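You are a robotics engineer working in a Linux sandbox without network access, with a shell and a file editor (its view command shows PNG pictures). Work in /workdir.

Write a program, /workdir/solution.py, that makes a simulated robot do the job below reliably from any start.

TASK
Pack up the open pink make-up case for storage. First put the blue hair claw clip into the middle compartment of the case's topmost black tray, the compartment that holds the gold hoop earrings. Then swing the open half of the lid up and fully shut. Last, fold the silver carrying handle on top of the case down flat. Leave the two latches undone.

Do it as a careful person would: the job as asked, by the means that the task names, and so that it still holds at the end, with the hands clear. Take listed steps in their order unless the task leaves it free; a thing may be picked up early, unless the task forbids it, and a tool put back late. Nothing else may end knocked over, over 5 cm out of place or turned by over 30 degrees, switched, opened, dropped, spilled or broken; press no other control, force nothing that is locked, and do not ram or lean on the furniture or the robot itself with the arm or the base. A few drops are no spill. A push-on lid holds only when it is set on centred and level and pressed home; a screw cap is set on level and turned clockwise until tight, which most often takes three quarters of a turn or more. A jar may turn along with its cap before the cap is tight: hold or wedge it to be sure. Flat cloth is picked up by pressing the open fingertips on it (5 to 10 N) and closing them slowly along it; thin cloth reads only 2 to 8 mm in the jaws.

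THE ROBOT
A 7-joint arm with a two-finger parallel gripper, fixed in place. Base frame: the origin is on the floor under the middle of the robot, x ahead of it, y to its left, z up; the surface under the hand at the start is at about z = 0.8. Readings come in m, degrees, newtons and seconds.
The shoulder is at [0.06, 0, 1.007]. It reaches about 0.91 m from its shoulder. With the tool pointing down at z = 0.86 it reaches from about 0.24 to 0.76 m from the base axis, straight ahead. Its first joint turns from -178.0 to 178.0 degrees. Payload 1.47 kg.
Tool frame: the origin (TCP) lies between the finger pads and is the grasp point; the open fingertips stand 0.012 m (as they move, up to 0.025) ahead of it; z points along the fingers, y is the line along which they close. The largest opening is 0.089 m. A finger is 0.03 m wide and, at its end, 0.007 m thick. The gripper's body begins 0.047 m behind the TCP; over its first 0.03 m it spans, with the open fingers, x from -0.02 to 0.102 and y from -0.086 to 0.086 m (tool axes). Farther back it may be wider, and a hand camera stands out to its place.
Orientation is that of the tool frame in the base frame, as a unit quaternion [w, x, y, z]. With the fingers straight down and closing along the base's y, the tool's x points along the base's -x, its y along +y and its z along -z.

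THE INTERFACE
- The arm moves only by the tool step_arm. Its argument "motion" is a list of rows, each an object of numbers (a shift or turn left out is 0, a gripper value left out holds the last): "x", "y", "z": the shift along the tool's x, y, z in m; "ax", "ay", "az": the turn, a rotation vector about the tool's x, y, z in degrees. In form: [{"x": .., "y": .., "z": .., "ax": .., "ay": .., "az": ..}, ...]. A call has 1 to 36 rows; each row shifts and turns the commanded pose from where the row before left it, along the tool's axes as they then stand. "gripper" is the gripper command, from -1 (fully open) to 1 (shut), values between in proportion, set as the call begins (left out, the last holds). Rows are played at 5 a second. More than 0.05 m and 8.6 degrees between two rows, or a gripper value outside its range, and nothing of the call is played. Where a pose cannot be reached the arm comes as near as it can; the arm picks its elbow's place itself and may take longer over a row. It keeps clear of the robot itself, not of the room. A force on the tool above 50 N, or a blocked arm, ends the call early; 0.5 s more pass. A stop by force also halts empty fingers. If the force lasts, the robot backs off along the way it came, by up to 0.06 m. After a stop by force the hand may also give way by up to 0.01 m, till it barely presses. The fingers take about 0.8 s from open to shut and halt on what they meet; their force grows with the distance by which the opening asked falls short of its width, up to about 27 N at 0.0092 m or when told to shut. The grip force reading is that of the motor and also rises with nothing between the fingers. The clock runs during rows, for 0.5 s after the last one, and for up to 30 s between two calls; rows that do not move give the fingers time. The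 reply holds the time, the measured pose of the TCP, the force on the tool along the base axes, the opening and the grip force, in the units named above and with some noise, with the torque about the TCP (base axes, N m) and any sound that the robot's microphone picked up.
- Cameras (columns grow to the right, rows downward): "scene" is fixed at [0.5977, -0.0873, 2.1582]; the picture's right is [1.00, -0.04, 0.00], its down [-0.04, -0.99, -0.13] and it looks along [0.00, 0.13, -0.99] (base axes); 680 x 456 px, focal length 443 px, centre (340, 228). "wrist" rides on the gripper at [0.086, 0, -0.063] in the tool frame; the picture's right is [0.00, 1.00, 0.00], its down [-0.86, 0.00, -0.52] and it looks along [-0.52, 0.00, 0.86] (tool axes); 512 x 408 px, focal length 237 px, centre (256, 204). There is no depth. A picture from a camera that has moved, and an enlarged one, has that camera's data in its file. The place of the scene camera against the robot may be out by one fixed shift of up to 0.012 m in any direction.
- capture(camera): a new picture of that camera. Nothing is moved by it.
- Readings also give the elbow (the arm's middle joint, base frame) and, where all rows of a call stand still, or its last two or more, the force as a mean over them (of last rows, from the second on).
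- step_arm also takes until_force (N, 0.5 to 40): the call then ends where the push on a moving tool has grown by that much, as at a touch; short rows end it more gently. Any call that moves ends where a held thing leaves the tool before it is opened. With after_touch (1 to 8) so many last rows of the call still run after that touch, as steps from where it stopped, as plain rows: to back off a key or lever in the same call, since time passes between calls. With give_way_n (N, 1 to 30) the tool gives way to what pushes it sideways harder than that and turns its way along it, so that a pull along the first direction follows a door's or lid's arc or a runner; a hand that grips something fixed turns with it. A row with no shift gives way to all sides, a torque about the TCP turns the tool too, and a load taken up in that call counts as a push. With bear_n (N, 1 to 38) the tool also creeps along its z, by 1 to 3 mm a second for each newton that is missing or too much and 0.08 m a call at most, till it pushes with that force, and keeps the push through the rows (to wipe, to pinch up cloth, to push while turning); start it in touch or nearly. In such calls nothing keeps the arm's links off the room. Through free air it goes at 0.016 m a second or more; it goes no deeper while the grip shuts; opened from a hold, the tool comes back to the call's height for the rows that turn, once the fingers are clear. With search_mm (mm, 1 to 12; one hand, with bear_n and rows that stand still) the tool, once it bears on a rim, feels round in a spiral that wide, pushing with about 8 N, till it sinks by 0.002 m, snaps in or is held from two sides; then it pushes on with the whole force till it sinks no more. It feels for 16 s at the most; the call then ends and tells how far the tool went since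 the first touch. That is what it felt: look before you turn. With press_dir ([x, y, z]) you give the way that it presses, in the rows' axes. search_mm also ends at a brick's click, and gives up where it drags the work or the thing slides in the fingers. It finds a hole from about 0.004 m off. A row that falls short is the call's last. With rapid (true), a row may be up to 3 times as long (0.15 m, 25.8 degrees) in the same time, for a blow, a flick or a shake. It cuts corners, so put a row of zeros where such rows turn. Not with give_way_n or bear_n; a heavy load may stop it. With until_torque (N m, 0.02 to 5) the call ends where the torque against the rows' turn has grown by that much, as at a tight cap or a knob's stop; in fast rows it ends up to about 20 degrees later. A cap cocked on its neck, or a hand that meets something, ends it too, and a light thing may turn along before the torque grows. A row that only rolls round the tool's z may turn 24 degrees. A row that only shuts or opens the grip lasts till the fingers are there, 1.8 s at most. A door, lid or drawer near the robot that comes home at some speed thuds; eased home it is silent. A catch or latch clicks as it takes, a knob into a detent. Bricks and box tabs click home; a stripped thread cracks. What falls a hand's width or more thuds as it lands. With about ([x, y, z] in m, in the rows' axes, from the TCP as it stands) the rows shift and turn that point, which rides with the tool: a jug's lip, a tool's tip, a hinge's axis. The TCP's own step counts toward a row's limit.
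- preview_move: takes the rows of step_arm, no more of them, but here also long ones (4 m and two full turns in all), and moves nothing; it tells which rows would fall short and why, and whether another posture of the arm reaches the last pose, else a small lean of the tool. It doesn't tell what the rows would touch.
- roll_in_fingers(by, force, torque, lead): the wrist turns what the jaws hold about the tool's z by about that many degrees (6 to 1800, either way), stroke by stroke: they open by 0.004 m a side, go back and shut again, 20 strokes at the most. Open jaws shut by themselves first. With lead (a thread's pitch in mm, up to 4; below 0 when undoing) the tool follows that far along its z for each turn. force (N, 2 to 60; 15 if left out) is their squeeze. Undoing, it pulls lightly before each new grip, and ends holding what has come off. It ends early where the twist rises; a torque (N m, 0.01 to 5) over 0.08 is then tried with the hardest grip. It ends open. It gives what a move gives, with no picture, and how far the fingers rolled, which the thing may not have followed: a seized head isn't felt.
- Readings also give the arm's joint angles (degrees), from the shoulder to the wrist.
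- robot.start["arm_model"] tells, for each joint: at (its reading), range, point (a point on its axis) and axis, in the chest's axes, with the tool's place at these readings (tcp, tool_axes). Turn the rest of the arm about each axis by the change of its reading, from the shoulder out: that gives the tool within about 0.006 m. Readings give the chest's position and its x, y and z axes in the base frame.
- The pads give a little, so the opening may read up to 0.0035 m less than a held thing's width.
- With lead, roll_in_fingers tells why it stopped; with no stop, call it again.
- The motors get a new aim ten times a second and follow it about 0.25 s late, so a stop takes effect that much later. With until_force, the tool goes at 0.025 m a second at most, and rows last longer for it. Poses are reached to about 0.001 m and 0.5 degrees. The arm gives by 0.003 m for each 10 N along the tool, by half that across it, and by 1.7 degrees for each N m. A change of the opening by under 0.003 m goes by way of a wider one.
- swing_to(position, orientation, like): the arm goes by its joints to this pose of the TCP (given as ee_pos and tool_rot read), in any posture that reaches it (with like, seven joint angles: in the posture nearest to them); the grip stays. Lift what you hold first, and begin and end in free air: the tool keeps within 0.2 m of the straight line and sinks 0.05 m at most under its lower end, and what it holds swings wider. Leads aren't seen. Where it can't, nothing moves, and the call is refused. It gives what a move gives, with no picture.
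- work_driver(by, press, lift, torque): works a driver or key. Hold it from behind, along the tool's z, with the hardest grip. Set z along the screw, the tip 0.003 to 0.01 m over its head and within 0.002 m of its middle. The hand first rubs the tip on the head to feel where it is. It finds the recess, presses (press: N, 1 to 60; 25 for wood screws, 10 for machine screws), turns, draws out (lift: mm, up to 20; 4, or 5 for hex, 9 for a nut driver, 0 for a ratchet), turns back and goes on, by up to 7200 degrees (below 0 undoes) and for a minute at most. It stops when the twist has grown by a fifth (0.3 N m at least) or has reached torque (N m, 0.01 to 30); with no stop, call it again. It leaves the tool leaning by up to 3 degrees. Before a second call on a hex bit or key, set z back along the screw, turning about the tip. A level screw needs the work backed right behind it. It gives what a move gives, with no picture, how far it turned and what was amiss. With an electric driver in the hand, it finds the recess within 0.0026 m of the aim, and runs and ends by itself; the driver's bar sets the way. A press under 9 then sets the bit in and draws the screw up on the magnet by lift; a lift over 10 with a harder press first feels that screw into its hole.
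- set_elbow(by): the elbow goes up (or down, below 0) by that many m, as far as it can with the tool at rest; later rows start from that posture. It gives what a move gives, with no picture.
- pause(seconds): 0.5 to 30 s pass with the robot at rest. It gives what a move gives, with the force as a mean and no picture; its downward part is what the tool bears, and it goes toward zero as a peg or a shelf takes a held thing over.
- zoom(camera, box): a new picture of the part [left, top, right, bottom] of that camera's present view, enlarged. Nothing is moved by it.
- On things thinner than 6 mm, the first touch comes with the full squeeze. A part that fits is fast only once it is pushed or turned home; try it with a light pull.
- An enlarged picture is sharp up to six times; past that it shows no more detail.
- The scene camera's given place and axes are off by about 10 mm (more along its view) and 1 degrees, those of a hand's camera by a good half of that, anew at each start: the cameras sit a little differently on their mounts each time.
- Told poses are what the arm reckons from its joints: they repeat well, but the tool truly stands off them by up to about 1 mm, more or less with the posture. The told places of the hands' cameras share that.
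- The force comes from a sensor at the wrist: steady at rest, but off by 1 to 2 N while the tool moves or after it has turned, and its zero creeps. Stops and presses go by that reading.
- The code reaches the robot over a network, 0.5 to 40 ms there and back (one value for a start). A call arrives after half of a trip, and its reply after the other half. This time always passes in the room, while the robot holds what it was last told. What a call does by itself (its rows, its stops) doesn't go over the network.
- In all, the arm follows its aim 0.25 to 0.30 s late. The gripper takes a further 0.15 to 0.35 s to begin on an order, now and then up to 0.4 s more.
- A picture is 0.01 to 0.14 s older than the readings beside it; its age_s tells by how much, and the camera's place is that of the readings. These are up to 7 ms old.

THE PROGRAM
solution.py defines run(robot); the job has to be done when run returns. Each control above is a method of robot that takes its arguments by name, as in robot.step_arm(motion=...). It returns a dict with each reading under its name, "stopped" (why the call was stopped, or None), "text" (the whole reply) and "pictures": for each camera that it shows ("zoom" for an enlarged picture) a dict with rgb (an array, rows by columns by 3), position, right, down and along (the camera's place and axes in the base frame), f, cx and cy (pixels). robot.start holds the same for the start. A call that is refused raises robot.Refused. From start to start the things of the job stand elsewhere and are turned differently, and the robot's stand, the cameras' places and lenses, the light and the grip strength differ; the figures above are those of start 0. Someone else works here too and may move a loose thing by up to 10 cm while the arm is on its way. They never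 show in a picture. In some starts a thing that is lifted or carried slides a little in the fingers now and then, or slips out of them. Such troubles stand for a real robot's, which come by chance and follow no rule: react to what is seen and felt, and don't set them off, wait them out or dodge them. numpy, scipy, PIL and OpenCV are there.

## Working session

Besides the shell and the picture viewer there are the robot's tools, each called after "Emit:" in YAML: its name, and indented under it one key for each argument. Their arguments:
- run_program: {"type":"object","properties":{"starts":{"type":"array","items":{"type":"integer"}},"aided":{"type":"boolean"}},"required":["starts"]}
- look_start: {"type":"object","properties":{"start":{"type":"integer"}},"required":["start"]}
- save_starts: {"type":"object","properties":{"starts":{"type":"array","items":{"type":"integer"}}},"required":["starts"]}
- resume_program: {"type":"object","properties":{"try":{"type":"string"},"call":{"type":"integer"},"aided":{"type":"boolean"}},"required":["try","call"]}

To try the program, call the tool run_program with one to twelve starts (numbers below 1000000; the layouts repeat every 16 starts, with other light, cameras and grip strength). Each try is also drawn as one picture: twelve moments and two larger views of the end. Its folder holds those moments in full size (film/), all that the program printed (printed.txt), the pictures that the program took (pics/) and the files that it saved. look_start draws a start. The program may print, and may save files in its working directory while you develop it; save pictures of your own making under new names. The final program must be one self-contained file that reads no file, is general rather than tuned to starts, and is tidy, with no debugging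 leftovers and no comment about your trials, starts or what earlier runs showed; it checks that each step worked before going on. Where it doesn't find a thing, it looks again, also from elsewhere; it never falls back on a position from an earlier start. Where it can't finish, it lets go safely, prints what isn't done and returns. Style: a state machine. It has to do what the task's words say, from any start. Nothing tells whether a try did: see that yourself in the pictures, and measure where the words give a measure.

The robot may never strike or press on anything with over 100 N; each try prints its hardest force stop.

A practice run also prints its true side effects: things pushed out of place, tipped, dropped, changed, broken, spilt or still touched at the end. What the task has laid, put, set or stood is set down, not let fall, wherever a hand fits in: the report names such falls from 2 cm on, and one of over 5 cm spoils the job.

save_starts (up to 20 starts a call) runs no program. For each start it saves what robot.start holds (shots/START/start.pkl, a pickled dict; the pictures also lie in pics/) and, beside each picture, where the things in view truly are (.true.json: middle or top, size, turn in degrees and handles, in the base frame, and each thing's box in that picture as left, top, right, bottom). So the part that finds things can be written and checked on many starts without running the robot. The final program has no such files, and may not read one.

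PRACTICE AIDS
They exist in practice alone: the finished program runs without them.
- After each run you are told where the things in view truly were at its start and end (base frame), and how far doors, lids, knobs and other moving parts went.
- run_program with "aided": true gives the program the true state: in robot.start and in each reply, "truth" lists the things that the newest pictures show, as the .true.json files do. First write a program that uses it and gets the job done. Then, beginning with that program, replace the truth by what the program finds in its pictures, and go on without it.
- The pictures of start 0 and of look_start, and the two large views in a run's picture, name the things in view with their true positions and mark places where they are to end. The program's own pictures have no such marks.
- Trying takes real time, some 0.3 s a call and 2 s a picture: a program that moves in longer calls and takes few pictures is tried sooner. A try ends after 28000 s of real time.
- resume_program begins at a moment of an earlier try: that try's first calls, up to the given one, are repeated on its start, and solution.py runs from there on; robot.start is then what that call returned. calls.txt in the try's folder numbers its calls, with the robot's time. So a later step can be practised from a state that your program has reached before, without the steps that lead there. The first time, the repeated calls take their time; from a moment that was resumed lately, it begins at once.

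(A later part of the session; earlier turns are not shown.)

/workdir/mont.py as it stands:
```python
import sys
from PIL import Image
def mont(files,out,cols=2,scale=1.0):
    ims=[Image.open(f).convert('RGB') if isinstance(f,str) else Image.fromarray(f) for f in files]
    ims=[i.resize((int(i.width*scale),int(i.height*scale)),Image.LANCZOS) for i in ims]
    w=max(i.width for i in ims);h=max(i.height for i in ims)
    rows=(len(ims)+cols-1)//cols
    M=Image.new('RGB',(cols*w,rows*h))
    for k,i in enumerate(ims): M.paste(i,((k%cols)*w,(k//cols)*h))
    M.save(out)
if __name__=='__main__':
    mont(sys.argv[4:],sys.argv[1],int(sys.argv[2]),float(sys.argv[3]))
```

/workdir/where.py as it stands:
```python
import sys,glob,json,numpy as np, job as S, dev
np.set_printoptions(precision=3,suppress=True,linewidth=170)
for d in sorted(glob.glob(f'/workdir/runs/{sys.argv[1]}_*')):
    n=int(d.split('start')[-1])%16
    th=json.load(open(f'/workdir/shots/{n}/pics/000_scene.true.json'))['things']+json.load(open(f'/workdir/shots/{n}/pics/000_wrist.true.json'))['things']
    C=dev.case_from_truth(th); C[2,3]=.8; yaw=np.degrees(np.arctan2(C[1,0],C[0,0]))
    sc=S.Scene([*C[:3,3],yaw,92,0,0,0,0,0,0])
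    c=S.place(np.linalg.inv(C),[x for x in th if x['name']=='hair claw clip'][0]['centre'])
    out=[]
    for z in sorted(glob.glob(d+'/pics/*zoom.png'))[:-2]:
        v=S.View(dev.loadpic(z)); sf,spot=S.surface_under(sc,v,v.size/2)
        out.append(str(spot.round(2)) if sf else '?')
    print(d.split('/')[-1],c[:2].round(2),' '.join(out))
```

Emit:
run_program:
  starts: [80,81,82,83,84,85,86,87,88,89,90,91]
  aided: false

```text
start 80: the program ran to its end; ended at 160 s after 75 calls; force stops 0; side effects: none; picture: runs/022_start80/film.png
truly, at the start (base frame, m): hair claw clip middle [0.459, 0.215, 0.816], turned -31.0 degrees; lift-out tray jewellery compartment top [0.722, 0.17, 1.121], turned 0.0 degrees; make-up case plain lid middle [0.722, -0.151, 0.992], turned to 92.0 degrees (shut 0.0, open 92.0); make-up case handle middle [0.722, 0.191, 1.324], turned to 0.0 degrees (shut 0.0, open 88.0); blotting sheet box middle [0.603, 0.136, 1.132], turned -1.0 degrees; make-up case left latch middle [0.582, 0.206, 1.288], turned to 120.0 degrees (shut 0.0, open 120.0); nail gem box middle [0.603, 0.204, 1.132], turned 1.0 degrees; eyeshadow palette lid middle [0.656, 0.108, 1.052], turned to -0.0 degrees (shut 0.0, open 120.0); eyeshadow palette middle [0.656, 0.108, 1.043], turned 1.0 degrees; hoop earring middle [0.727, 0.133, 1.123], turned 10.0 degrees; lift-out tray middle [0.722, 0.17, 1.144], turned 0.0 degrees; hoop earring middle [0.718, 0.201, 1.123], turned -90.0 degrees; earring card middle [0.722, 0.198, 1.121], turned 14.0 degrees; make-up case upper plain-side tray middle [0.722, 0.107, 1.045], slid to 0.0 (shut 0.0, open 0.115); make-up case handle lid middle [0.722, 0.268, 1.14], turned to -0.0 degrees (shut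 0.0, open 92.0); make-up case upper handle-side tray middle [0.722, 0.232, 1.045], slid to 0.0 (shut 0.0, open 0.115)
truly, at the end (base frame, m): make-up case plain lid middle [0.722, 0.071, 1.139], turned to -0.0 degrees (shut 0.0, open 92.0); make-up case handle middle [0.722, 0.247, 1.27], turned to 88.0 degrees (shut 0.0, open 88.0); make-up case left latch middle [0.582, 0.206, 1.288], turned to 120.0 degrees (shut 0.0, open 120.0); lift-out tray middle [0.722, 0.17, 1.144], turned 0.0 degrees; make-up case handle lid middle [0.722, 0.268, 1.14], turned to -0.0 degrees (shut 0.0, open 92.0)
truly, parts that move: make-up case plain lid turns from 0 (shut) to 92 (open) degrees: 92 at the start, -0 to 92 on the way, -0 at the end; make-up case handle turns from 0 (shut) to 88 (open) degrees: 0 at the start, 0 to 88 on the way, 88 at the end; make-up case left latch turns from 0 (shut) to 120 (open) degrees: 120 at the start, 120 to 120 on the way, 120 at the end; eyeshadow palette lid turns from 0 (shut) to 120 (open) degrees: -0 at the start, -0 to -0 on the way, -0 at the end; make-up case upper plain-side tray slides from 0 (shut) to 115 (open) mm: 0 at the start, 0 to 0 on the way, 0 at the end; make-up case handle lid turns from 0 (shut) to 92 (open) degrees: -0 at the start, -0 to -0 on the way, -0 at the end; make-up case upper handle-side tray slides from 0 (shut) to 115 (open) mm: 0 at the start, 0 to 0 on the way, 0 at the end; hair claw jaw turns from 0 (shut) to 50 (open) degrees: -0 at the start, -0 to -0 on the way, -0 at the end
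The case is packed.

start 81: the program ran to its end; ended at 249 s after 130 calls; force stops 0; side effects: none; picture: runs/022_start81/film.png
truly, at the start (base frame, m): hair claw clip middle [0.366, -0.072, 0.816], turned 128.0 degrees; lift-out tray jewellery compartment top [0.672, 0.17, 1.121], turned 0.0 degrees; make-up case plain lid middle [0.672, -0.151, 0.992], turned to 92.0 degrees (shut 0.0, open 92.0); make-up case handle middle [0.672, 0.191, 1.324], turned to 0.0 degrees (shut 0.0, open 88.0); blotting sheet box middle [0.553, 0.136, 1.132], turned -1.0 degrees; make-up case left latch middle [0.532, 0.206, 1.288], turned to 120.0 degrees (shut 0.0, open 120.0); nail gem box middle [0.553, 0.204, 1.132], turned 1.0 degrees; eyeshadow palette lid middle [0.606, 0.108, 1.052], turned to -0.0 degrees (shut 0.0, open 120.0); eyeshadow palette middle [0.606, 0.108, 1.043], turned 1.0 degrees; hoop earring middle [0.677, 0.133, 1.123], turned 10.0 degrees; lift-out tray middle [0.672, 0.17, 1.144], turned 0.0 degrees; hoop earring middle [0.668, 0.201, 1.123], turned -90.0 degrees; earring card middle [0.672, 0.198, 1.121], turned 14.0 degrees; make-up case upper plain-side tray middle [0.672, 0.107, 1.045], slid to 0.0 (shut 0.0, open 0.115); make-up case handle lid middle [0.672, 0.268, 1.14], turned to -0.0 degrees (shut 0.0, open 92.0); hair claw jaw middle [0.356, -0.08, 0.814], turned to -0.0 degrees (shut 0.0, open 50.0)
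truly, at the end (base frame, m): make-up case plain lid middle [0.672, 0.071, 1.139], turned to -0.0 degrees (shut 0.0, open 92.0); make-up case handle middle [0.672, 0.247, 1.27], turned to 88.0 degrees (shut 0.0, open 88.0); make-up case left latch middle [0.532, 0.206, 1.288], turned to 120.0 degrees (shut 0.0, open 120.0); lift-out tray middle [0.672, 0.17, 1.144], turned 0.0 degrees; make-up case handle lid middle [0.672, 0.268, 1.14], turned to -0.0 degrees (shut 0.0, open 92.0)
truly, parts that move: make-up case plain lid turns from 0 (shut) to 92 (open) degrees: 92 at the start, -0 to 92 on the way, -0 at the end; make-up case handle turns from 0 (shut) to 88 (open) degrees: 0 at the start, 0 to 88 on the way, 88 at the end; make-up case left latch turns from 0 (shut) to 120 (open) degrees: 120 at the start, 120 to 120 on the way, 120 at the end; eyeshadow palette lid turns from 0 (shut) to 120 (open) degrees: -0 at the start, -0 to -0 on the way, -0 at the end; make-up case upper plain-side tray slides from 0 (shut) to 115 (open) mm: 0 at the start, 0 to 0 on the way, 0 at the end; make-up case handle lid turns from 0 (shut) to 92 (open) degrees: -0 at the start, -0 to -0 on the way, -0 at the end; hair claw jaw turns from 0 (shut) to 50 (open) degrees: -0 at the start, -0 to 0.4 on the way, -0 at the end; make-up case upper handle-side tray slides from 0 (shut) to 115 (open) mm: 0 at the start, 0 to 0 on the way, 0 at the end
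stow_clip: stopped in row 11: the held thing left the tool; the commanded pose is now the measured one
pick_clip: the clip has not come up with the hand
pick_clip: the clip has not come up with the hand
The case is packed.

start 82: the program ran to its end; ended at 159 s after 74 calls; force stops 0; side effects: none; picture: runs/022_start82/film.png
truly, at the start (base frame, m): hair claw clip middle [0.435, 0.097, 0.816], turned -124.0 degrees; lift-out tray jewellery compartment top [0.631, -0.32, 1.121], turned -45.0 degrees; make-up case plain lid middle [0.404, -0.547, 0.992], turned to 92.0 degrees (shut 0.0, open 92.0); make-up case handle middle [0.646, -0.305, 1.324], turned to 0.0 degrees (shut 0.0, open 88.0); make-up case left latch middle [0.557, -0.195, 1.288], turned to 120.0 degrees (shut 0.0, open 120.0); nail gem box middle [0.571, -0.211, 1.132], turned -44.0 degrees; blotting sheet box middle [0.523, -0.26, 1.132], turned -46.0 degrees; eyeshadow palette lid middle [0.54, -0.317, 1.052], turned to -0.0 degrees (shut 0.0, open 120.0); eyeshadow palette middle [0.54, -0.317, 1.043], turned -44.0 degrees; hair claw jaw middle [0.445, 0.09, 0.814], turned to -0.0 degrees (shut 0.0, open 50.0); hoop earring middle [0.65, -0.295, 1.123], turned -135.0 degrees; lift-out tray middle [0.631, -0.32, 1.144], turned -45.0 degrees
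truly, at the end (base frame, m): make-up case plain lid middle [0.561, -0.39, 1.139], turned to -0.0 degrees (shut 0.0, open 92.0); make-up case handle middle [0.686, -0.265, 1.27], turned to 88.0 degrees (shut 0.0, open 88.0); make-up case left latch middle [0.557, -0.195, 1.288], turned to 120.0 degrees (shut 0.0, open 120.0); nail gem box middle [0.571, -0.211, 1.132], turned -44.0 degrees; lift-out tray middle [0.631, -0.32, 1.144], turned -45.0 degrees; make-up case handle lid middle [0.7, -0.25, 1.14], turned to -0.0 degrees (shut 0.0, open 92.0)
truly, parts that move: make-up case plain lid turns from 0 (shut) to 92 (open) degrees: 92 at the start, -0 to 92 on the way, -0 at the end; make-up case handle turns from 0 (shut) to 88 (open) degrees: 0 at the start, 0 to 88 on the way, 88 at the end; make-up case left latch turns from 0 (shut) to 120 (open) degrees: 120 at the start, 120 to 120 on the way, 120 at the end; eyeshadow palette lid turns from 0 (shut) to 120 (open) degrees: -0 at the start, -0 to -0 on the way, -0 at the end; hair claw jaw turns from 0 (shut) to 50 (open) degrees: -0 at the start, -0 to -0 on the way, -0 at the end; make-up case handle lid turns from 0 (shut) to 92 (open) degrees: -0 at the start, -0 to -0 on the way, -0 at the end; make-up case upper plain-side tray slides from 0 (shut) to 115 (open) mm: 0 at the start, 0 to 0 on the way, 0 at the end; make-up case upper handle-side tray slides from 0 (shut) to 115 (open) mm: 0 at the start, 0 to 0 on the way, 0 at the end
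The case is packed.

start 83: the program ran to its end; ended at 150 s after 74 calls; force stops 0; side effects: none; picture: runs/022_start83/film.png
truly, at the start (base frame, m): hair claw clip middle [0.373, 0.45, 0.816], turned 140.0 degrees; lift-out tray jewellery compartment top [0.672, 0.22, 1.121], turned 0.0 degrees; make-up case plain lid middle [0.672, -0.101, 0.992], turned to 92.0 degrees (shut 0.0, open 92.0); make-up case handle middle [0.672, 0.241, 1.324], turned to 0.0 degrees (shut 0.0, open 88.0); blotting sheet box middle [0.553, 0.186, 1.132], turned -1.0 degrees; make-up case left latch middle [0.532, 0.256, 1.288], turned to 120.0 degrees (shut 0.0, open 120.0); nail gem box middle [0.553, 0.254, 1.132], turned 1.0 degrees; eyeshadow palette lid middle [0.606, 0.158, 1.052], turned to -0.0 degrees (shut 0.0, open 120.0); eyeshadow palette middle [0.606, 0.158, 1.043], turned 1.0 degrees; hoop earring middle [0.677, 0.183, 1.123], turned 10.0 degrees; lift-out tray middle [0.672, 0.22, 1.144], turned 0.0 degrees; hoop earring middle [0.668, 0.251, 1.123], turned -90.0 degrees; make-up case upper plain-side tray middle [0.672, 0.157, 1.045], slid to 0.0 (shut 0.0, open 0.115); earring card middle [0.672, 0.248, 1.121], turned 14.0 degrees; make-up case handle lid middle [0.672, 0.318, 1.14], turned to -0.0 degrees (shut 0.0, open 92.0); make-up case lower plain-side tray middle [0.672, 0.157, 0.981], slid to 0.0 (shut 0.0, open 0.115)
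truly, at the end (base frame, m): make-up case plain lid middle [0.672, 0.121, 1.139], turned to -0.0 degrees (shut 0.0, open 92.0); make-up case handle middle [0.672, 0.298, 1.27], turned to 88.0 degrees (shut 0.0, open 88.0); make-up case left latch middle [0.532, 0.256, 1.288], turned to 120.0 degrees (shut 0.0, open 120.0); nail gem box middle [0.553, 0.254, 1.132], turned 1.0 degrees; lift-out tray middle [0.672, 0.22, 1.144], turned 0.0 degrees; make-up case handle lid middle [0.672, 0.318, 1.14], turned to 0.0 degrees (shut 0.0, open 92.0)
truly, parts that move: make-up case plain lid turns from 0 (shut) to 92 (open) degrees: 92 at the start, -0 to 92 on the way, -0 at the end; make-up case handle turns from 0 (shut) to 88 (open) degrees: 0 at the start, 0 to 88 on the way, 88 at the end; make-up case left latch turns from 0 (shut) to 120 (open) degrees: 120 at the start, 120 to 120 on the way, 120 at the end; eyeshadow palette lid turns from 0 (shut) to 120 (open) degrees: -0 at the start, -0 to -0 on the way, -0 at the end; make-up case upper plain-side tray slides from 0 (shut) to 115 (open) mm: 0 at the start, 0 to 0 on the way, 0 at the end; make-up case handle lid turns from 0 (shut) to 92 (open) degrees: -0 at the start, -0 to -0 on the way, 0 at the end; make-up case lower plain-side tray slides from 0 (shut) to 115 (open) mm: 0 at the start, 0 to 0 on the way, 0 at the end; make-up case upper handle-side tray slides from 0 (shut) to 115 (open) mm: 0 at the start, 0 to 0 on the way, 0 at the end
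The case is packed.

start 84: the program ran to its end; ended at 148 s after 74 calls; force stops 0; side effects: none; picture: runs/022_start84/film.png
truly, at the start (base frame, m): hair claw clip middle [0.385, -0.135, 0.816], turned -129.0 degrees; lift-out tray jewellery compartment top [0.525, -0.426, 1.121], turned -45.0 degrees; make-up case plain lid middle [0.298, -0.653, 0.992], turned to 92.0 degrees (shut 0.0, open 92.0); make-up case handle middle [0.54, -0.411, 1.324], turned to 0.0 degrees (shut 0.0, open 88.0); make-up case left latch middle [0.451, -0.301, 1.288], turned to 120.0 degrees (shut 0.0, open 120.0); nail gem box middle [0.465, -0.317, 1.132], turned -44.0 degrees
truly, at the end (base frame, m): make-up case plain lid middle [0.455, -0.496, 1.139], turned to -0.0 degrees (shut 0.0, open 92.0); make-up case handle middle [0.579, -0.371, 1.27], turned to 88.0 degrees (shut 0.0, open 88.0); make-up case left latch middle [0.451, -0.301, 1.288], turned to 120.0 degrees (shut 0.0, open 120.0); lift-out tray middle [0.525, -0.426, 1.144], turned -45.0 degrees; make-up case handle lid middle [0.594, -0.356, 1.14], turned to -0.0 degrees (shut 0.0, open 92.0)
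truly, parts that move: make-up case plain lid turns from 0 (shut) to 92 (open) degrees: 92 at the start, -0 to 92 on the way, -0 at the end; make-up case handle turns from 0 (shut) to 88 (open) degrees: 0 at the start, 0 to 88 on the way, 88 at the end; make-up case left latch turns from 0 (shut) to 120 (open) degrees: 120 at the start, 120 to 120 on the way, 120 at the end; eyeshadow palette lid turns from 0 (shut) to 120 (open) degrees: -0 at the start, -0 to -0 on the way, -0 at the end; make-up case handle lid turns from 0 (shut) to 92 (open) degrees: -0 at the start, -0 to -0 on the way, -0 at the end; make-up case upper plain-side tray slides from 0 (shut) to 115 (open) mm: 0 at the start, 0 to 0 on the way, 0 at the end; make-up case upper handle-side tray slides from 0 (shut) to 115 (open) mm: 0 at the start, 0 to 0 on the way, 0 at the end; hair claw jaw turns from 0 (shut) to 50 (open) degrees: -0 at the start, -0 to -0 on the way, -0 at the end
The case is packed.

start 85: the program ran to its end; ended at 151 s after 74 calls; force stops 0; side effects: none; picture: runs/022_start85/film.png
truly, at the start (base frame, m): hair claw clip middle [0.3, 0.024, 0.816], turned 149.0 degrees; lift-out tray jewellery compartment top [0.672, 0.17, 1.121], turned 0.0 degrees; make-up case plain lid middle [0.672, -0.151, 0.992], turned to 92.0 degrees (shut 0.0, open 92.0); make-up case handle middle [0.672, 0.191, 1.324], turned to 0.0 degrees (shut 0.0, open 88.0); blotting sheet box middle [0.553, 0.136, 1.132], turned -1.0 degrees; make-up case left latch middle [0.532, 0.206, 1.288], turned to 120.0 degrees (shut 0.0, open 120.0); nail gem box middle [0.553, 0.204, 1.132], turned 1.0 degrees; eyeshadow palette lid middle [0.606, 0.108, 1.052], turned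 to -0.0 degrees (shut 0.0, open 120.0); eyeshadow palette middle [0.606, 0.108, 1.043], turned 1.0 degrees; hoop earring middle [0.677, 0.133, 1.123], turned 10.0 degrees; lift-out tray middle [0.672, 0.17, 1.144], turned 0.0 degrees; earring card middle [0.672, 0.198, 1.121], turned 14.0 degrees; make-up case upper plain-side tray middle [0.672, 0.107, 1.045], slid to 0.0 (shut 0.0, open 0.115); make-up case handle lid middle [0.672, 0.268, 1.14], turned to -0.0 degrees (shut 0.0, open 92.0); make-up case lower plain-side tray middle [0.672, 0.107, 0.981], slid to 0.0 (shut 0.0, open 0.115); make-up case upper handle-side tray middle [0.672, 0.232, 1.045], slid to 0.0 (shut 0.0, open 0.115)
truly, at the end (base frame, m): make-up case plain lid middle [0.672, 0.071, 1.139], turned to -0.0 degrees (shut 0.0, open 92.0); make-up case handle middle [0.672, 0.247, 1.27], turned to 88.0 degrees (shut 0.0, open 88.0); make-up case left latch middle [0.532, 0.206, 1.288], turned to 120.0 degrees (shut 0.0, open 120.0); lift-out tray middle [0.672, 0.17, 1.144], turned 0.0 degrees; make-up case handle lid middle [0.672, 0.268, 1.14], turned to -0.0 degrees (shut 0.0, open 92.0)
truly, parts that move: make-up case plain lid turns from 0 (shut) to 92 (open) degrees: 92 at the start, -0 to 92 on the way, -0 at the end; make-up case handle turns from 0 (shut) to 88 (open) degrees: 0 at the start, 0 to 88 on the way, 88 at the end; make-up case left latch turns from 0 (shut) to 120 (open) degrees: 120 at the start, 120 to 120 on the way, 120 at the end; eyeshadow palette lid turns from 0 (shut) to 120 (open) degrees: -0 at the start, -0 to -0 on the way, -0 at the end; make-up case upper plain-side tray slides from 0 (shut) to 115 (open) mm: 0 at the start, 0 to 0 on the way, 0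 at the end; make-up case handle lid turns from 0 (shut) to 92 (open) degrees: -0 at the start, -0 to -0 on the way, -0 at the end; make-up case lower plain-side tray slides from 0 (shut) to 115 (open) mm: 0 at the start, 0 to 0 on the way, 0 at the end; make-up case upper handle-side tray slides from 0 (shut) to 115 (open) mm: 0 at the start, 0 to 0 on the way, 0 at the end
The case is packed.

start 86: the program ran to its end; ended at 146 s after 74 calls; force stops 0; side effects: none; picture: runs/022_start86/film.png
truly, at the start (base frame, m): hair claw clip middle [0.39, 0.197, 0.816], turned -42.0 degrees; lift-out tray jewellery compartment top [0.722, 0.12, 1.121], turned 0.0 degrees; make-up case plain lid middle [0.722, -0.201, 0.992], turned to 92.0 degrees (shut 0.0, open 92.0); make-up case handle middle [0.722, 0.141, 1.324], turned to 0.0 degrees (shut 0.0, open 88.0); make-up case left latch middle [0.582, 0.156, 1.288], turned to 120.0 degrees (shut 0.0, open 120.0); blotting sheet box middle [0.603, 0.086, 1.132], turned -1.0 degrees; nail gem box middle [0.603, 0.154, 1.132], turned 1.0 degrees; eyeshadow palette lid middle [0.656, 0.058, 1.052], turned to -0.0 degrees (shut 0.0, open 120.0); eyeshadow palette middle [0.656, 0.058, 1.043], turned 1.0 degrees; mascara middle [0.656, 0.03, 0.984], turned 176.0 degrees; lift-out tray middle [0.722, 0.12, 1.144], turned 0.0 degrees; hoop earring middle [0.727, 0.083, 1.123], turned 10.0 degrees; hoop earring middle [0.718, 0.151, 1.123], turned -90.0 degrees; earring card middle [0.722, 0.148, 1.121], turned 14.0 degrees; make-up case upper plain-side tray middle [0.722, 0.057, 1.045], slid to 0.0 (shut 0.0, open 0.115); make-up case handle lid middle [0.722, 0.218, 1.14], turned to -0.0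 degrees (shut 0.0, open 92.0)
truly, at the end (base frame, m): make-up case plain lid middle [0.722, 0.021, 1.139], turned to -0.0 degrees (shut 0.0, open 92.0); make-up case handle middle [0.722, 0.197, 1.27], turned to 88.0 degrees (shut 0.0, open 88.0); make-up case left latch middle [0.582, 0.156, 1.288], turned to 120.0 degrees (shut 0.0, open 120.0); lift-out tray middle [0.722, 0.12, 1.144], turned 0.0 degrees; make-up case handle lid middle [0.722, 0.218, 1.14], turned to -0.0 degrees (shut 0.0, open 92.0)
truly, parts that move: make-up case plain lid turns from 0 (shut) to 92 (open) degrees: 92 at the start, -0 to 92 on the way, -0 at the end; make-up case handle turns from 0 (shut) to 88 (open) degrees: 0 at the start, 0 to 88 on the way, 88 at the end; make-up case left latch turns from 0 (shut) to 120 (open) degrees: 120 at the start, 120 to 120 on the way, 120 at the end; eyeshadow palette lid turns from 0 (shut) to 120 (open) degrees: -0 at the start, -0 to -0 on the way, -0 at the end; make-up case upper plain-side tray slides from 0 (shut) to 115 (open) mm: 0 at the start, 0 to 0 on the way, 0 at the end; make-up case handle lid turns from 0 (shut) to 92 (open) degrees: -0 at the start, -0 to -0 on the way, -0 at the end; make-up case upper handle-side tray slides from 0 (shut) to 115 (open) mm: 0 at the start, 0 to 0 on the way, 0 at the end; hair claw jaw turns from 0 (shut) to 50 (open) degrees: -0 at the start, -0 to -0 on the way, -0 at the end
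The case is packed.

start 87: the program ran to its end; ended at 148 s after 75 calls; force stops 0; side effects: none; picture: runs/022_start87/film.png
truly, at the start (base frame, m): hair claw clip middle [0.202, -0.269, 0.816], turned -167.0 degrees; lift-out tray jewellery compartment top [0.525, -0.426, 1.121], turned -45.0 degrees; make-up case plain lid middle [0.298, -0.653, 0.992], turned to 92.0 degrees (shut 0.0, open 92.0); make-up case handle middle [0.54, -0.411, 1.324], turned to 0.0 degrees (shut 0.0, open 88.0); make-up case left latch middle [0.451, -0.301, 1.288], turned to 120.0 degrees (shut 0.0, open 120.0); nail gem box middle [0.465, -0.317, 1.132], turned -44.0 degrees; blotting sheet box middle [0.416, -0.366, 1.132], turned -46.0 degrees
truly, at the end (base frame, m): make-up case plain lid middle [0.455, -0.496, 1.139], turned to -0.0 degrees (shut 0.0, open 92.0); make-up case handle middle [0.579, -0.371, 1.27], turned to 88.0 degrees (shut 0.0, open 88.0); make-up case left latch middle [0.451, -0.301, 1.288], turned to 120.0 degrees (shut 0.0, open 120.0); lift-out tray middle [0.525, -0.426, 1.144], turned -45.0 degrees; make-up case handle lid middle [0.594, -0.356, 1.14], turned to -0.0 degrees (shut 0.0, open 92.0)
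truly, parts that move: make-up case plain lid turns from 0 (shut) to 92 (open) degrees: 92 at the start, -0 to 92 on the way, -0 at the end; make-up case handle turns from 0 (shut) to 88 (open) degrees: 0 at the start, 0 to 88 on the way, 88 at the end; make-up case left latch turns from 0 (shut) to 120 (open) degrees: 120 at the start, 120 to 120 on the way, 120 at the end; eyeshadow palette lid turns from 0 (shut) to 120 (open) degrees: -0 at the start, -0 to -0 on the way, -0 at the end; make-up case handle lid turns from 0 (shut) to 92 (open) degrees: -0 at the start, -0 to -0 on the way, -0 at the end; make-up case upper plain-side tray slides from 0 (shut) to 115 (open) mm: 0 at the start, 0 to 0 on the way, 0 at the end; make-up case upper handle-side tray slides from 0 (shut) to 115 (open) mm: 0 at the start, 0 to 0 on the way, 0 at the end; hair claw jaw turns from 0 (shut) to 50 (open) degrees: -0 at the start, -0 to -0 on the way, -0 at the end
The case is packed.

start 88: the program ran to its end; ended at 167 s after 76 calls; force stops 0; side effects: none; picture: runs/022_start88/film.png
truly, at the start (base frame, m): hair claw clip middle [0.266, -0.064, 0.816], turned -174.0 degrees; lift-out tray jewellery compartment top [0.595, -0.355, 1.121], turned -45.0 degrees; make-up case plain lid middle [0.368, -0.582, 0.992], turned to 92.0 degrees (shut 0.0, open 92.0); make-up case handle middle [0.61, -0.34, 1.324], turned to 0.0 degrees (shut 0.0, open 88.0); make-up case left latch middle [0.522, -0.231, 1.288], turned to 120.0 degrees (shut 0.0, open 120.0); nail gem box middle [0.535, -0.247, 1.132], turned -44.0 degrees; blotting sheet box middle [0.487, -0.295, 1.132], turned -46.0 degrees; eyeshadow palette lid middle [0.505, -0.352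, 1.052], turned to -0.0 degrees (shut 0.0, open 120.0); eyeshadow palette middle [0.505, -0.352, 1.043], turned -44.0 degrees; hair claw jaw middle [0.267, -0.076, 0.814], turned to -0.0 degrees (shut 0.0, open 50.0); hoop earring middle [0.614, -0.33, 1.123], turned -135.0 degrees; lift-out tray middle [0.595, -0.355, 1.144], turned -45.0 degrees; make-up case handle lid middle [0.665, -0.285, 1.14], turned to -0.0 degrees (shut 0.0, open 92.0); earring card middle [0.615, -0.335, 1.121], turned -31.0 degrees; mascara middle [0.485, -0.372, 0.984], turned 131.0 degrees; hoop earring middle [0.573, -0.385, 1.123], turned -35.0 degrees
truly, at the end (base frame, m): make-up case plain lid middle [0.525, -0.425, 1.139], turned to -0.0 degrees (shut 0.0, open 92.0); make-up case handle middle [0.65, -0.3, 1.27], turned to 88.0 degrees (shut 0.0, open 88.0); make-up case left latch middle [0.522, -0.231, 1.288], turned to 120.0 degrees (shut 0.0, open 120.0); lift-out tray middle [0.595, -0.355, 1.144], turned -45.0 degrees; make-up case handle lid middle [0.665, -0.285, 1.14], turned to -0.0 degrees (shut 0.0, open 92.0)
truly, parts that move: make-up case plain lid turns from 0 (shut) to 92 (open) degrees: 92 at the start, -0 to 92 on the way, -0 at the end; make-up case handle turns from 0 (shut) to 88 (open) degrees: 0 at the start, 0 to 88 on the way, 88 at the end; make-up case left latch turns from 0 (shut) to 120 (open) degrees: 120 at the start, 120 to 120 on the way, 120 at the end; eyeshadow palette lid turns from 0 (shut) to 120 (open) degrees: -0 at the start, -0 to -0 on the way, -0 at the end; hair claw jaw turns from 0 (shut) to 50 (open) degrees: -0 at the start, -0 to -0 on the way, -0 at the end; make-up case handle lid turns from 0 (shut) to 92 (open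) degrees: -0 at the start, -0 to -0 on the way, -0 at the end; make-up case upper plain-side tray slides from 0 (shut) to 115 (open) mm: 0 at the start, 0 to 0 on the way, 0 at the end; make-up case upper handle-side tray slides from 0 (shut) to 115 (open) mm: 0 at the start, 0 to 0 on the way, 0 at the end
The case is packed.

start 89: the program ran to its end; ended at 164 s after 75 calls; force stops 0; side effects: none; picture: runs/022_start89/film.png
truly, at the start (base frame, m): hair claw clip middle [0.367, 0.099, 0.816], turned -163.0 degrees; lift-out tray jewellery compartment top [0.622, 0.17, 1.121], turned 0.0 degrees; make-up case plain lid middle [0.622, -0.151, 0.992], turned to 92.0 degrees (shut 0.0, open 92.0); make-up case handle middle [0.622, 0.191, 1.324], turned to 0.0 degrees (shut 0.0, open 88.0); blotting sheet box middle [0.503, 0.136, 1.132], turned -1.0 degrees; make-up case left latch middle [0.482, 0.206, 1.288], turned to 120.0 degrees (shut 0.0, open 120.0); nail gem box middle [0.503, 0.204, 1.132], turned 1.0 degrees; eyeshadow palette lid middle [0.556, 0.108, 1.052], turned to -0.0 degrees (shut 0.0, open 120.0); eyeshadow palette middle [0.556, 0.108, 1.043], turned 1.0 degrees; hoop earring middle [0.627, 0.133, 1.123], turned 10.0 degrees; lift-out tray middle [0.622, 0.17, 1.144], turned 0.0 degrees; earring card middle [0.622, 0.198, 1.121], turned 14.0 degrees; make-up case upper plain-side tray middle [0.622, 0.107, 1.045], slid to 0.0 (shut 0.0, open 0.115); make-up case handle lid middle [0.622, 0.268, 1.14], turned to -0.0 degrees (shut 0.0, open 92.0); blusher compact lid middle [0.688, 0.108, 1.052], turned to -0.0 degrees (shut 0.0, open 120.0); make-up case lower plain-side tray middle [0.622, 0.107, 0.981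], slid to 0.0 (shut 0.0, open 0.115)
truly, at the end (base frame, m): make-up case plain lid middle [0.622, 0.071, 1.139], turned to -0.0 degrees (shut 0.0, open 92.0); make-up case handle middle [0.622, 0.247, 1.27], turned to 88.0 degrees (shut 0.0, open 88.0); make-up case left latch middle [0.482, 0.206, 1.288], turned to 120.0 degrees (shut 0.0, open 120.0); lift-out tray middle [0.622, 0.17, 1.144], turned 0.0 degrees; make-up case handle lid middle [0.622, 0.268, 1.14], turned to -0.0 degrees (shut 0.0, open 92.0)
truly, parts that move: make-up case plain lid turns from 0 (shut) to 92 (open) degrees: 92 at the start, -0 to 92 on the way, -0 at the end; make-up case handle turns from 0 (shut) to 88 (open) degrees: 0 at the start, 0 to 88 on the way, 88 at the end; make-up case left latch turns from 0 (shut) to 120 (open) degrees: 120 at the start, 120 to 120 on the way, 120 at the end; eyeshadow palette lid turns from 0 (shut) to 120 (open) degrees: -0 at the start, -0 to -0 on the way, -0 at the end; make-up case upper plain-side tray slides from 0 (shut) to 115 (open) mm: 0 at the start, 0 to 0 on the way, 0 at the end; make-up case handle lid turns from 0 (shut) to 92 (open) degrees: -0 at the start, -0 to -0 on the way, -0 at the end; blusher compact lid turns from 0 (shut) to 120 (open) degrees: -0 at the start, -0 to -0 on the way, -0 at the end; make-up case lower plain-side tray slides from 0 (shut) to 115 (open) mm: 0 at the start, 0 to 0 on the way, 0 at the end
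The case is packed.

start 90: the program ran to its end; ended at 146 s after 74 calls; force stops 0; side effects: none; picture: runs/022_start90/film.png
truly, at the start (base frame, m): hair claw clip middle [0.487, -0.072, 0.816], turned -58.0 degrees; lift-out tray jewellery compartment top [0.595, -0.426, 1.121], turned -45.0 degrees; make-up case plain lid middle [0.368, -0.653, 0.992], turned to 92.0 degrees (shut 0.0, open 92.0); make-up case handle middle [0.61, -0.411, 1.324], turned to 0.0 degrees (shut 0.0, open 88.0); make-up case left latch middle [0.522, -0.301, 1.288], turned to 120.0 degrees (shut 0.0, open 120.0)
truly, at the end (base frame, m): make-up case plain lid middle [0.525, -0.496, 1.139], turned to -0.0 degrees (shut 0.0, open 92.0); make-up case handle middle [0.65, -0.371, 1.27], turned to 88.0 degrees (shut 0.0, open 88.0); make-up case left latch middle [0.522, -0.301, 1.288], turned to 120.0 degrees (shut 0.0, open 120.0); lift-out tray middle [0.595, -0.426, 1.144], turned -45.0 degrees; make-up case handle lid middle [0.665, -0.356, 1.14], turned to -0.0 degrees (shut 0.0, open 92.0)
truly, parts that move: make-up case plain lid turns from 0 (shut) to 92 (open) degrees: 92 at the start, -0 to 92 on the way, -0 at the end; make-up case handle turns from 0 (shut) to 88 (open) degrees: 0 at the start, 0 to 88 on the way, 88 at the end; make-up case left latch turns from 0 (shut) to 120 (open) degrees: 120 at the start, 120 to 120 on the way, 120 at the end; eyeshadow palette lid turns from 0 (shut) to 120 (open) degrees: -0 at the start, -0 to -0 on the way, -0 at the end; make-up case handle lid turns from 0 (shut) to 92 (open) degrees: -0 at the start, -0 to -0 on the way, -0 at the end; make-up case upper plain-side tray slides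 from 0 (shut) to 115 (open) mm: 0 at the start, 0 to 0 on the way, 0 at the end; make-up case upper handle-side tray slides from 0 (shut) to 115 (open) mm: 0 at the start, 0 to 0 on the way, 0 at the end; make-up case lower plain-side tray slides from 0 (shut) to 115 (open) mm: 0 at the start, 0 to 0 on the way, 0 at the end
The case is packed.

start 91: the program ran to its end; ended at 151 s after 74 calls; force stops 0; side effects: none; picture: runs/022_start91/film.png
truly, at the start (base frame, m): hair claw clip middle [0.27, 0.409, 0.816], turned 115.0 degrees; lift-out tray jewellery compartment top [0.622, 0.22, 1.121], turned 0.0 degrees; make-up case plain lid middle [0.622, -0.101, 0.992], turned to 92.0 degrees (shut 0.0, open 92.0); make-up case handle middle [0.622, 0.241, 1.324], turned to 0.0 degrees (shut 0.0, open 88.0); blotting sheet box middle [0.503, 0.186, 1.132], turned -1.0 degrees; make-up case left latch middle [0.482, 0.256, 1.288], turned to 120.0 degrees (shut 0.0, open 120.0); eyeshadow palette lid middle [0.556, 0.158, 1.052], turned to -0.0 degrees (shut 0.0, open 120.0); eyeshadow palette middle [0.556, 0.158, 1.043], turned 1.0 degrees; hoop earring middle [0.627, 0.183, 1.123], turned 10.0 degrees; lift-out tray middle [0.622, 0.22, 1.144], turned 0.0 degrees; make-up case upper plain-side tray middle [0.622, 0.157, 1.045], slid to 0.0 (shut 0.0, open 0.115); earring card middle [0.622, 0.248, 1.121], turned 14.0 degrees; make-up case handle lid middle [0.622, 0.318, 1.14], turned to -0.0 degrees (shut 0.0, open 92.0); make-up case lower plain-side tray middle [0.622, 0.157, 0.981], slid to 0.0 (shut 0.0, open 0.115); blusher compact lid middle [0.688, 0.158, 1.052], turned to -0.0 degrees (shut 0.0, open 120.0); blusher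 compact middle [0.688, 0.158, 1.043], turned 0.0 degrees
truly, at the end (base frame, m): make-up case plain lid middle [0.622, 0.121, 1.139], turned to -0.0 degrees (shut 0.0, open 92.0); make-up case handle middle [0.622, 0.298, 1.27], turned to 88.0 degrees (shut 0.0, open 88.0); make-up case left latch middle [0.482, 0.256, 1.288], turned to 120.0 degrees (shut 0.0, open 120.0); lift-out tray middle [0.622, 0.22, 1.144], turned 0.0 degrees; make-up case handle lid middle [0.622, 0.318, 1.14], turned to 0.0 degrees (shut 0.0, open 92.0)
truly, parts that move: make-up case plain lid turns from 0 (shut) to 92 (open) degrees: 92 at the start, -0 to 92 on the way, -0 at the end; make-up case handle turns from 0 (shut) to 88 (open) degrees: 0 at the start, 0 to 88 on the way, 88 at the end; make-up case left latch turns from 0 (shut) to 120 (open) degrees: 120 at the start, 120 to 120 on the way, 120 at the end; eyeshadow palette lid turns from 0 (shut) to 120 (open) degrees: -0 at the start, -0 to -0 on the way, -0 at the end; make-up case upper plain-side tray slides from 0 (shut) to 115 (open) mm: 0 at the start, 0 to 0 on the way, 0 at the end; make-up case handle lid turns from 0 (shut) to 92 (open) degrees: -0 at the start, -0 to -0 on the way, 0 at the end; make-up case lower plain-side tray slides from 0 (shut) to 115 (open) mm: 0 at the start, 0 to 0 on the way, 0 at the end; blusher compact lid turns from 0 (shut) to 120 (open) degrees: -0 at the start, -0 to -0 on the way, -0 at the end
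The case is packed.
```

```bash
cd /workdir && for d in runs/022_*; do ls $d/pics/*zoom.png | tail -3 | head -1; done > /tmp/l.txt; cat /tmp/l.txt; python3 mont.py /tmp/m.png 4 0.6 $(cat /tmp/l.txt); python3 where.py 022; cat runs/022_start81/calls.txt | cut -c1-220; sed -n 730,760p solution.py
```

```text
runs/022_start80/pics/055_zoom.png
runs/022_start81/pics/121_zoom.png
runs/022_start82/pics/053_zoom.png
runs/022_start83/pics/053_zoom.png
runs/022_start84/pics/053_zoom.png
runs/022_start85/pics/053_zoom.png
runs/022_start86/pics/053_zoom.png
runs/022_start87/pics/054_zoom.png
runs/022_start88/pics/057_zoom.png
runs/022_start89/pics/055_zoom.png
runs/022_start90/pics/053_zoom.png
runs/022_start91/pics/053_zoom.png
022_start80 [-0.26  0.04] [-0.26  0.05  0.02] [-0.26  0.05  0.02] [ 0.01 -0.01  0.34]
022_start81 [-0.31 -0.24] [-0.32 -0.25  0.02] [-0.31 -0.24  0.02] [-0.29 -0.09  0.02] [-0.28 -0.08  0.02] [-0.26 -0.06  0.02] [-0.25 -0.07  0.02] [-0.31 -0.02  0.02] [-0.31 -0.02  0.02] [ 0.01 -0.01  0.34]
022_start82 [-0.43  0.16] [-0.42  0.16  0.02] [-0.42  0.15  0.02] [0.02 0.   0.34]
022_start83 [-0.3   0.23] [-0.3   0.22  0.02] [-0.3   0.22  0.02] [ 0.03 -0.01  0.34]
022_start84 [-0.3   0.11] [-0.3   0.11  0.02] [-0.29  0.11  0.02] [0.02 0.   0.34]
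022_start85 [-0.37 -0.15] [-0.38 -0.16  0.02] [-0.37 -0.15  0.02] [0.02 0.   0.34]
022_start86 [-0.33  0.08] [-0.33  0.08  0.02] [-0.33  0.09  0.02] [0.02 0.   0.34]
022_start87 [-0.34 -0.12] [-0.18 -0.15  0.17] [-0.33 -0.12  0.02] [-0.33 -0.12  0.02] [ 0.01 -0.    0.34]
022_start88 [-0.44 -0.03] [-0.18 -0.15  0.17] [-0.43 -0.03  0.02] [-0.43 -0.03  0.02] [0.02 0.   0.34]
022_start89 [-0.26 -0.07] [-0.25 -0.07  0.02] [-0.26 -0.08  0.02] [ 0.01 -0.    0.34]
022_start90 [-0.33  0.17] [-0.33  0.17  0.02] [-0.33  0.18  0.02] [ 0.01 -0.01  0.34]
022_start91 [-0.35  0.19] [-0.35  0.19  0.02] [-0.36  0.18  0.02] [0.03 0.   0.34]
1 0.0 s capture
2 0.1 s capture
3 1.2 s step_arm
4 1.2 s capture
5 1.3 s capture
6 4.2 s preview_move
7 8.9 s step_arm
8 8.9 s capture
9 9.0 s preview_move
10 12.8 s step_arm
11 12.8 s capture
12 12.8 s preview_move
13 16.8 s step_arm
14 16.8 s capture
15 19.8 s step_arm
16 19.9 s preview_move
17 24.2 s step_arm
18 24.2 s capture
19 24.3 s zoom
20 25.2 s set_elbow
21 25.7 s preview_move
22 28.4 s step_arm
23 30.4 s step_arm
24 30.4 s capture
25 30.4 s zoom
26 31.3 s step_arm
27 35.5 s step_arm
28 38.0 s step_arm
29 41.4 s step_arm
30 41.5 s preview_move
31 44.2 s step_arm
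32 45.5 s step_arm
33 46.4 s set_elbow
34 48.9 s step_arm
35 49.1 s preview_move
36 54.6 s step_arm
37 54.7 s capture
38 54.7 s zoom
39 55.9 s set_elbow
40 56.5 s preview_move
41 63.1 s step_arm
42 65.1 s step_arm
43 65.1 s capture
44 65.1 s zoom
45 66.0 s step_arm
46 70.1 s step_arm
47 72.9 s step_arm
48 76.3 s step_arm
49 79.1 s step_arm
50 79.9 s step_arm
51 80.7 s set_elbow
52 82.7 s step_arm
53 82.9 s preview_move
54 89.5 s step_arm
55 89.5 s capture
56 89.5 s zoom
57 90.4 s set_elbow
58 91.4 s preview_move
59 99.2 s step_arm
60 99.9 s step_arm
61 102.3 s step_arm
62 102.3 s capture
63 102.3 s zoom
64 103.2 s step_arm
65 107.4 s step_arm
66 109.9 s step_arm
67 112.7 s step_arm
68 113.8 s step_arm
69 114.8 s set_elbow
70 117.2 s step_arm
71 117.4 s preview_move
72 125.2 s step_arm
73 126.3 s step_arm
74 126.3 s capture
75 126.4 s zoom
76 127.4 s set_elbow
77 128.1 s preview_move
78 131.9 s step_arm
79 133.9 s step_arm
80 133.9 s capture
81 133.9 s zoom
82 134.8 s step_arm
83 138.9 s step_arm
84 141.5 s step_arm
85 144.8 s step_arm
86 145.3 s preview_move
87 150.8 s step_arm
88 150.8 s capture
89 154.7 s step_arm
90 157.5 s step_arm
91 161.4 s step_arm
92 164.0 s step_arm
93 166.3 s step_arm
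94 167.5 s step_arm
95 169.9 s step_arm
96 169.9 s preview_move
97 175.9 s step_arm
98 175.9 s capture
99 175.9 s zoom
100 176.9 s set_elbow
101 176.9 s preview_move
102 179.3 s step_arm
103 179.3 s capture
104 182.5 s step_arm
105 184.1 s preview_move
106 187.3 s step_arm
107 205.7 s step_arm
108 207.3 s step_arm
109 211.8 s step_arm
110 213.7 s step_arm
111 213.8 s preview_move
112 215.5 s step_arm
113 215.5 s capture
114 216.2 s preview_move
115 219.4 s step_arm
116 219.4 s capture
117 219.4 s zoom
118 221.4 s step_arm
119 221.5 s preview_move
120 223.3 s step_arm
121 231.0 s step_arm
122 234.0 s step_arm
123 241.1 s step_arm
124 243.4 s step_arm
125 243.4 s preview_move
126 246.2 s step_arm
127 246.2 s capture
128 246.2 s zoom
129 246.3 s preview_move
130 249.5 s step_arm
        raise Setback("the clip is not in view")

    def reach_clip(self):
        """Brings the open fingers over the clip and sees whether it still lies there."""
        for grasp in self.usable_grasps():
            if self.enter(way_to_grasp(grasp.frame), grasp.opening, 0.003):
                break
        else:
            raise Setback("there is no room to take hold of the clip")
        self.grip(grasp.opening)
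        before, view = self.clip, self.look()
        seen = self.find_clip(view, 0.002)
        if seen is not None and seen.surface is before.surface:
            self.clip = seen
        elif not self.blue_covers(view, before):
            return self.seek_clip
        shift = (self.clip.centre - before.centre) * (1, 1, 0)
        twist = (self.clip.yaw - before.yaw + 90) % 180 - 90
        if np.linalg.norm(shift) > 0.006 or abs(twist) > 9:
            return self.reach_clip
        self.grasp = grasp._replace(frame=shifted(grasp.frame, shift))
        return self.pick_clip

    def pick_clip(self):
        """Goes down round the clip, grips it and lifts it, feeling for anything in the way."""
        self.tried.append(self.grasp.frame)
        above = way_to_grasp(self.grasp.frame)[0]
        self.move([above])
        if not self.go(line(above, self.grasp.frame, 0.004), until_force=5):
            if distance(self.tool, self.grasp.frame) > 0.008:
                raise Setback("the fingers met something on the way down")
```

View /tmp/m.png

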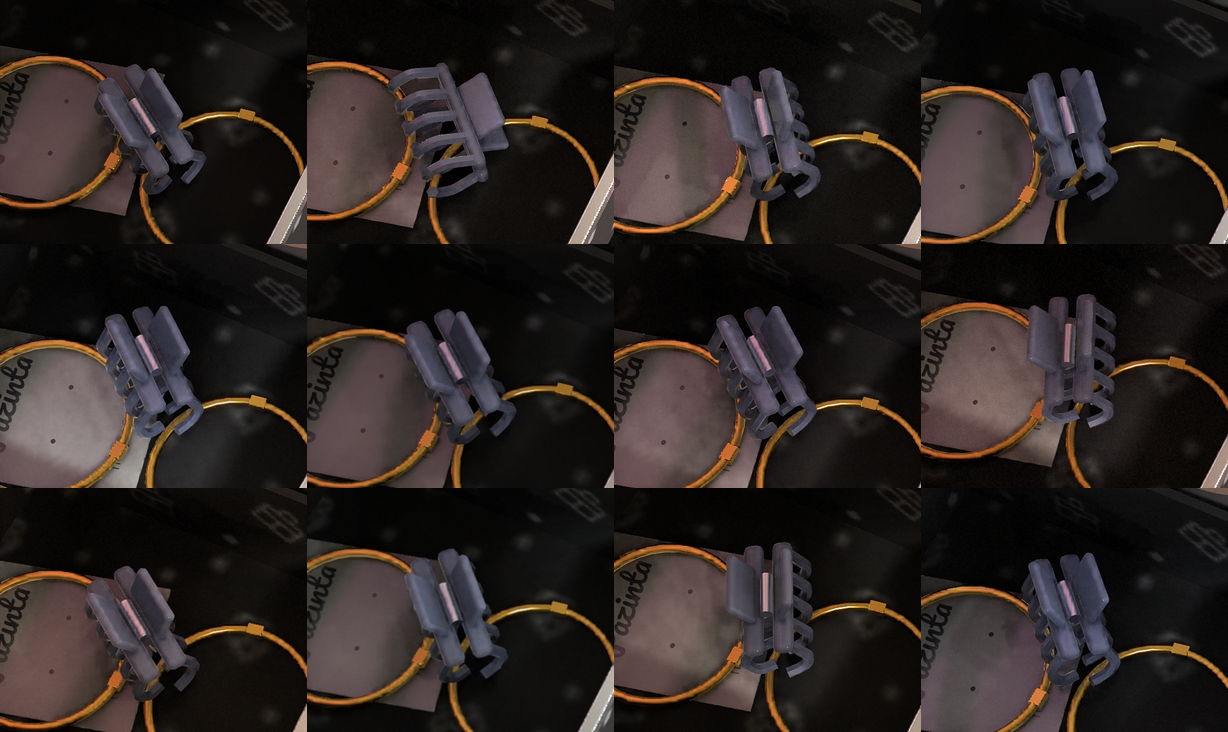

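View /workdir/runs/022_start81/film.png

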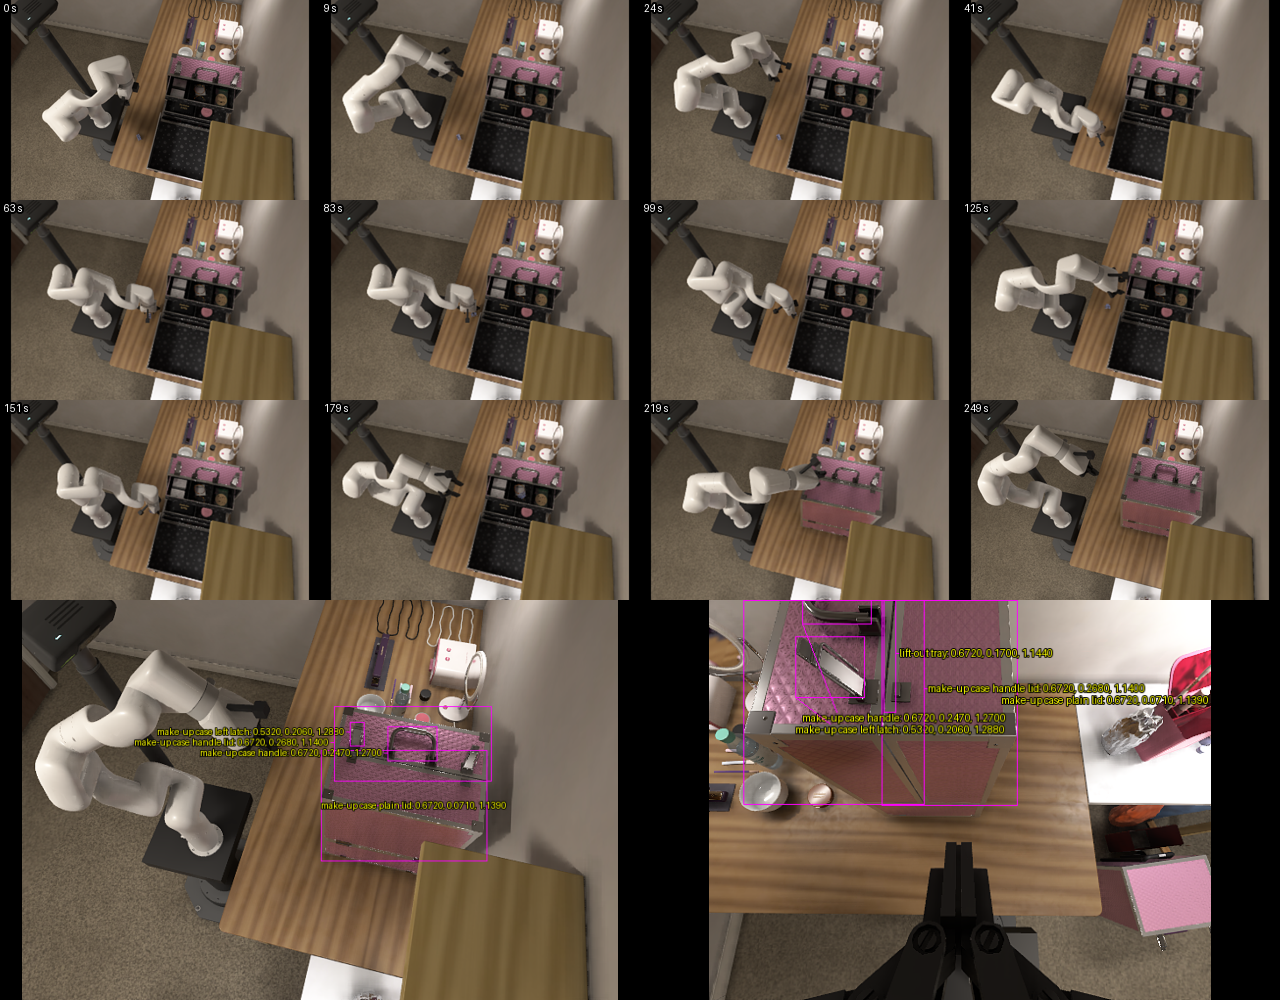

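```bash
cd /workdir && ls runs/022_start81/ runs/022_start81/pics | grep -v json | tr '\n' ' '; echo; cat runs/022_start81/printed.txt; cat replay.py | head -60
```

```text
runs/022_start81/: calls.txt film film.png pics printed.txt solution.py  runs/022_start81/pics: 000_scene.png 000_wrist.png 001_scene.png 002_wrist.png 004_scene.png 005_wrist.png 009_wrist.png 012_wrist.png 016_wrist.png 021_wrist.png 022_zoom.png 028_wrist.png 029_zoom.png 045_wrist.png 046_zoom.png 052_wrist.png 053_zoom.png 068_wrist.png 069_zoom.png 076_wrist.png 077_zoom.png 091_wrist.png 092_zoom.png 098_wrist.png 099_zoom.png 108_wrist.png 120_wrist.png 121_zoom.png 126_wrist.png 137_wrist.png 141_wrist.png 142_zoom.png 154_wrist.png 155_zoom.png 
stow_clip: stopped in row 11: the held thing left the tool; the commanded pose is now the measured one
pick_clip: the clip has not come up with the hand
pick_clip: the clip has not come up with the hand
The case is packed.
import sys,json; sys.path.insert(0,'/workdir')
import numpy as np, job as S, dev
def run(robot):
    n=2
    th=json.load(open(f'/workdir/shots/{n}/pics/000_scene.true.json'))['things']+json.load(open(f'/workdir/shots/{n}/pics/000_wrist.true.json'))['things']
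    C=dev.case_from_truth(th); C[2,3]=.8; yaw=np.degrees(np.arctan2(C[1,0],C[0,0]))
    j=S.Job.__new__(S.Job); j.robot=robot; j.reading=robot.start; j.trail=[]; j.held=None
    j.scene=S.Scene([*C[:3,3],yaw,92,0,0,0,0,0,0])
    carry=S.way_to_tray(j.tool,41); way=S.way_into_tray(41,S.hand_points(.024))
    path=S.polyline(carry+way[:1],.045)
    print(j.reading['gripper_width'],j.reading['grasp_force']); j.go(path+path[-1:],gripper=1-2*.0228/.0888); print(j.reading['gripper_width'],j.reading['grasp_force'],j.reading['stopped'],j.tool[:3,3].round(3),j.reading['time'])
    for k in range(3):
        r=robot.capture(camera='scene')
        print([S.place(np.linalg.inv(C),t['centre']).round(3).tolist() for t in r.get('truth',[]) if t['name']=='hair claw clip'],end='')
```

```bash
cd /workdir/runs/022_start81/pics && python3 /workdir/mont.py /tmp/m2.png 4 0.62 045_wrist.png 046_zoom.png 052_wrist.png 053_zoom.png 068_wrist.png 069_zoom.png 076_wrist.png 077_zoom.png 091_wrist.png 092_zoom.png 098_wrist.png 099_zoom.png 108_wrist.png 120_wrist.png 121_zoom.png 028_wrist.png
```

```text
(no output)
```

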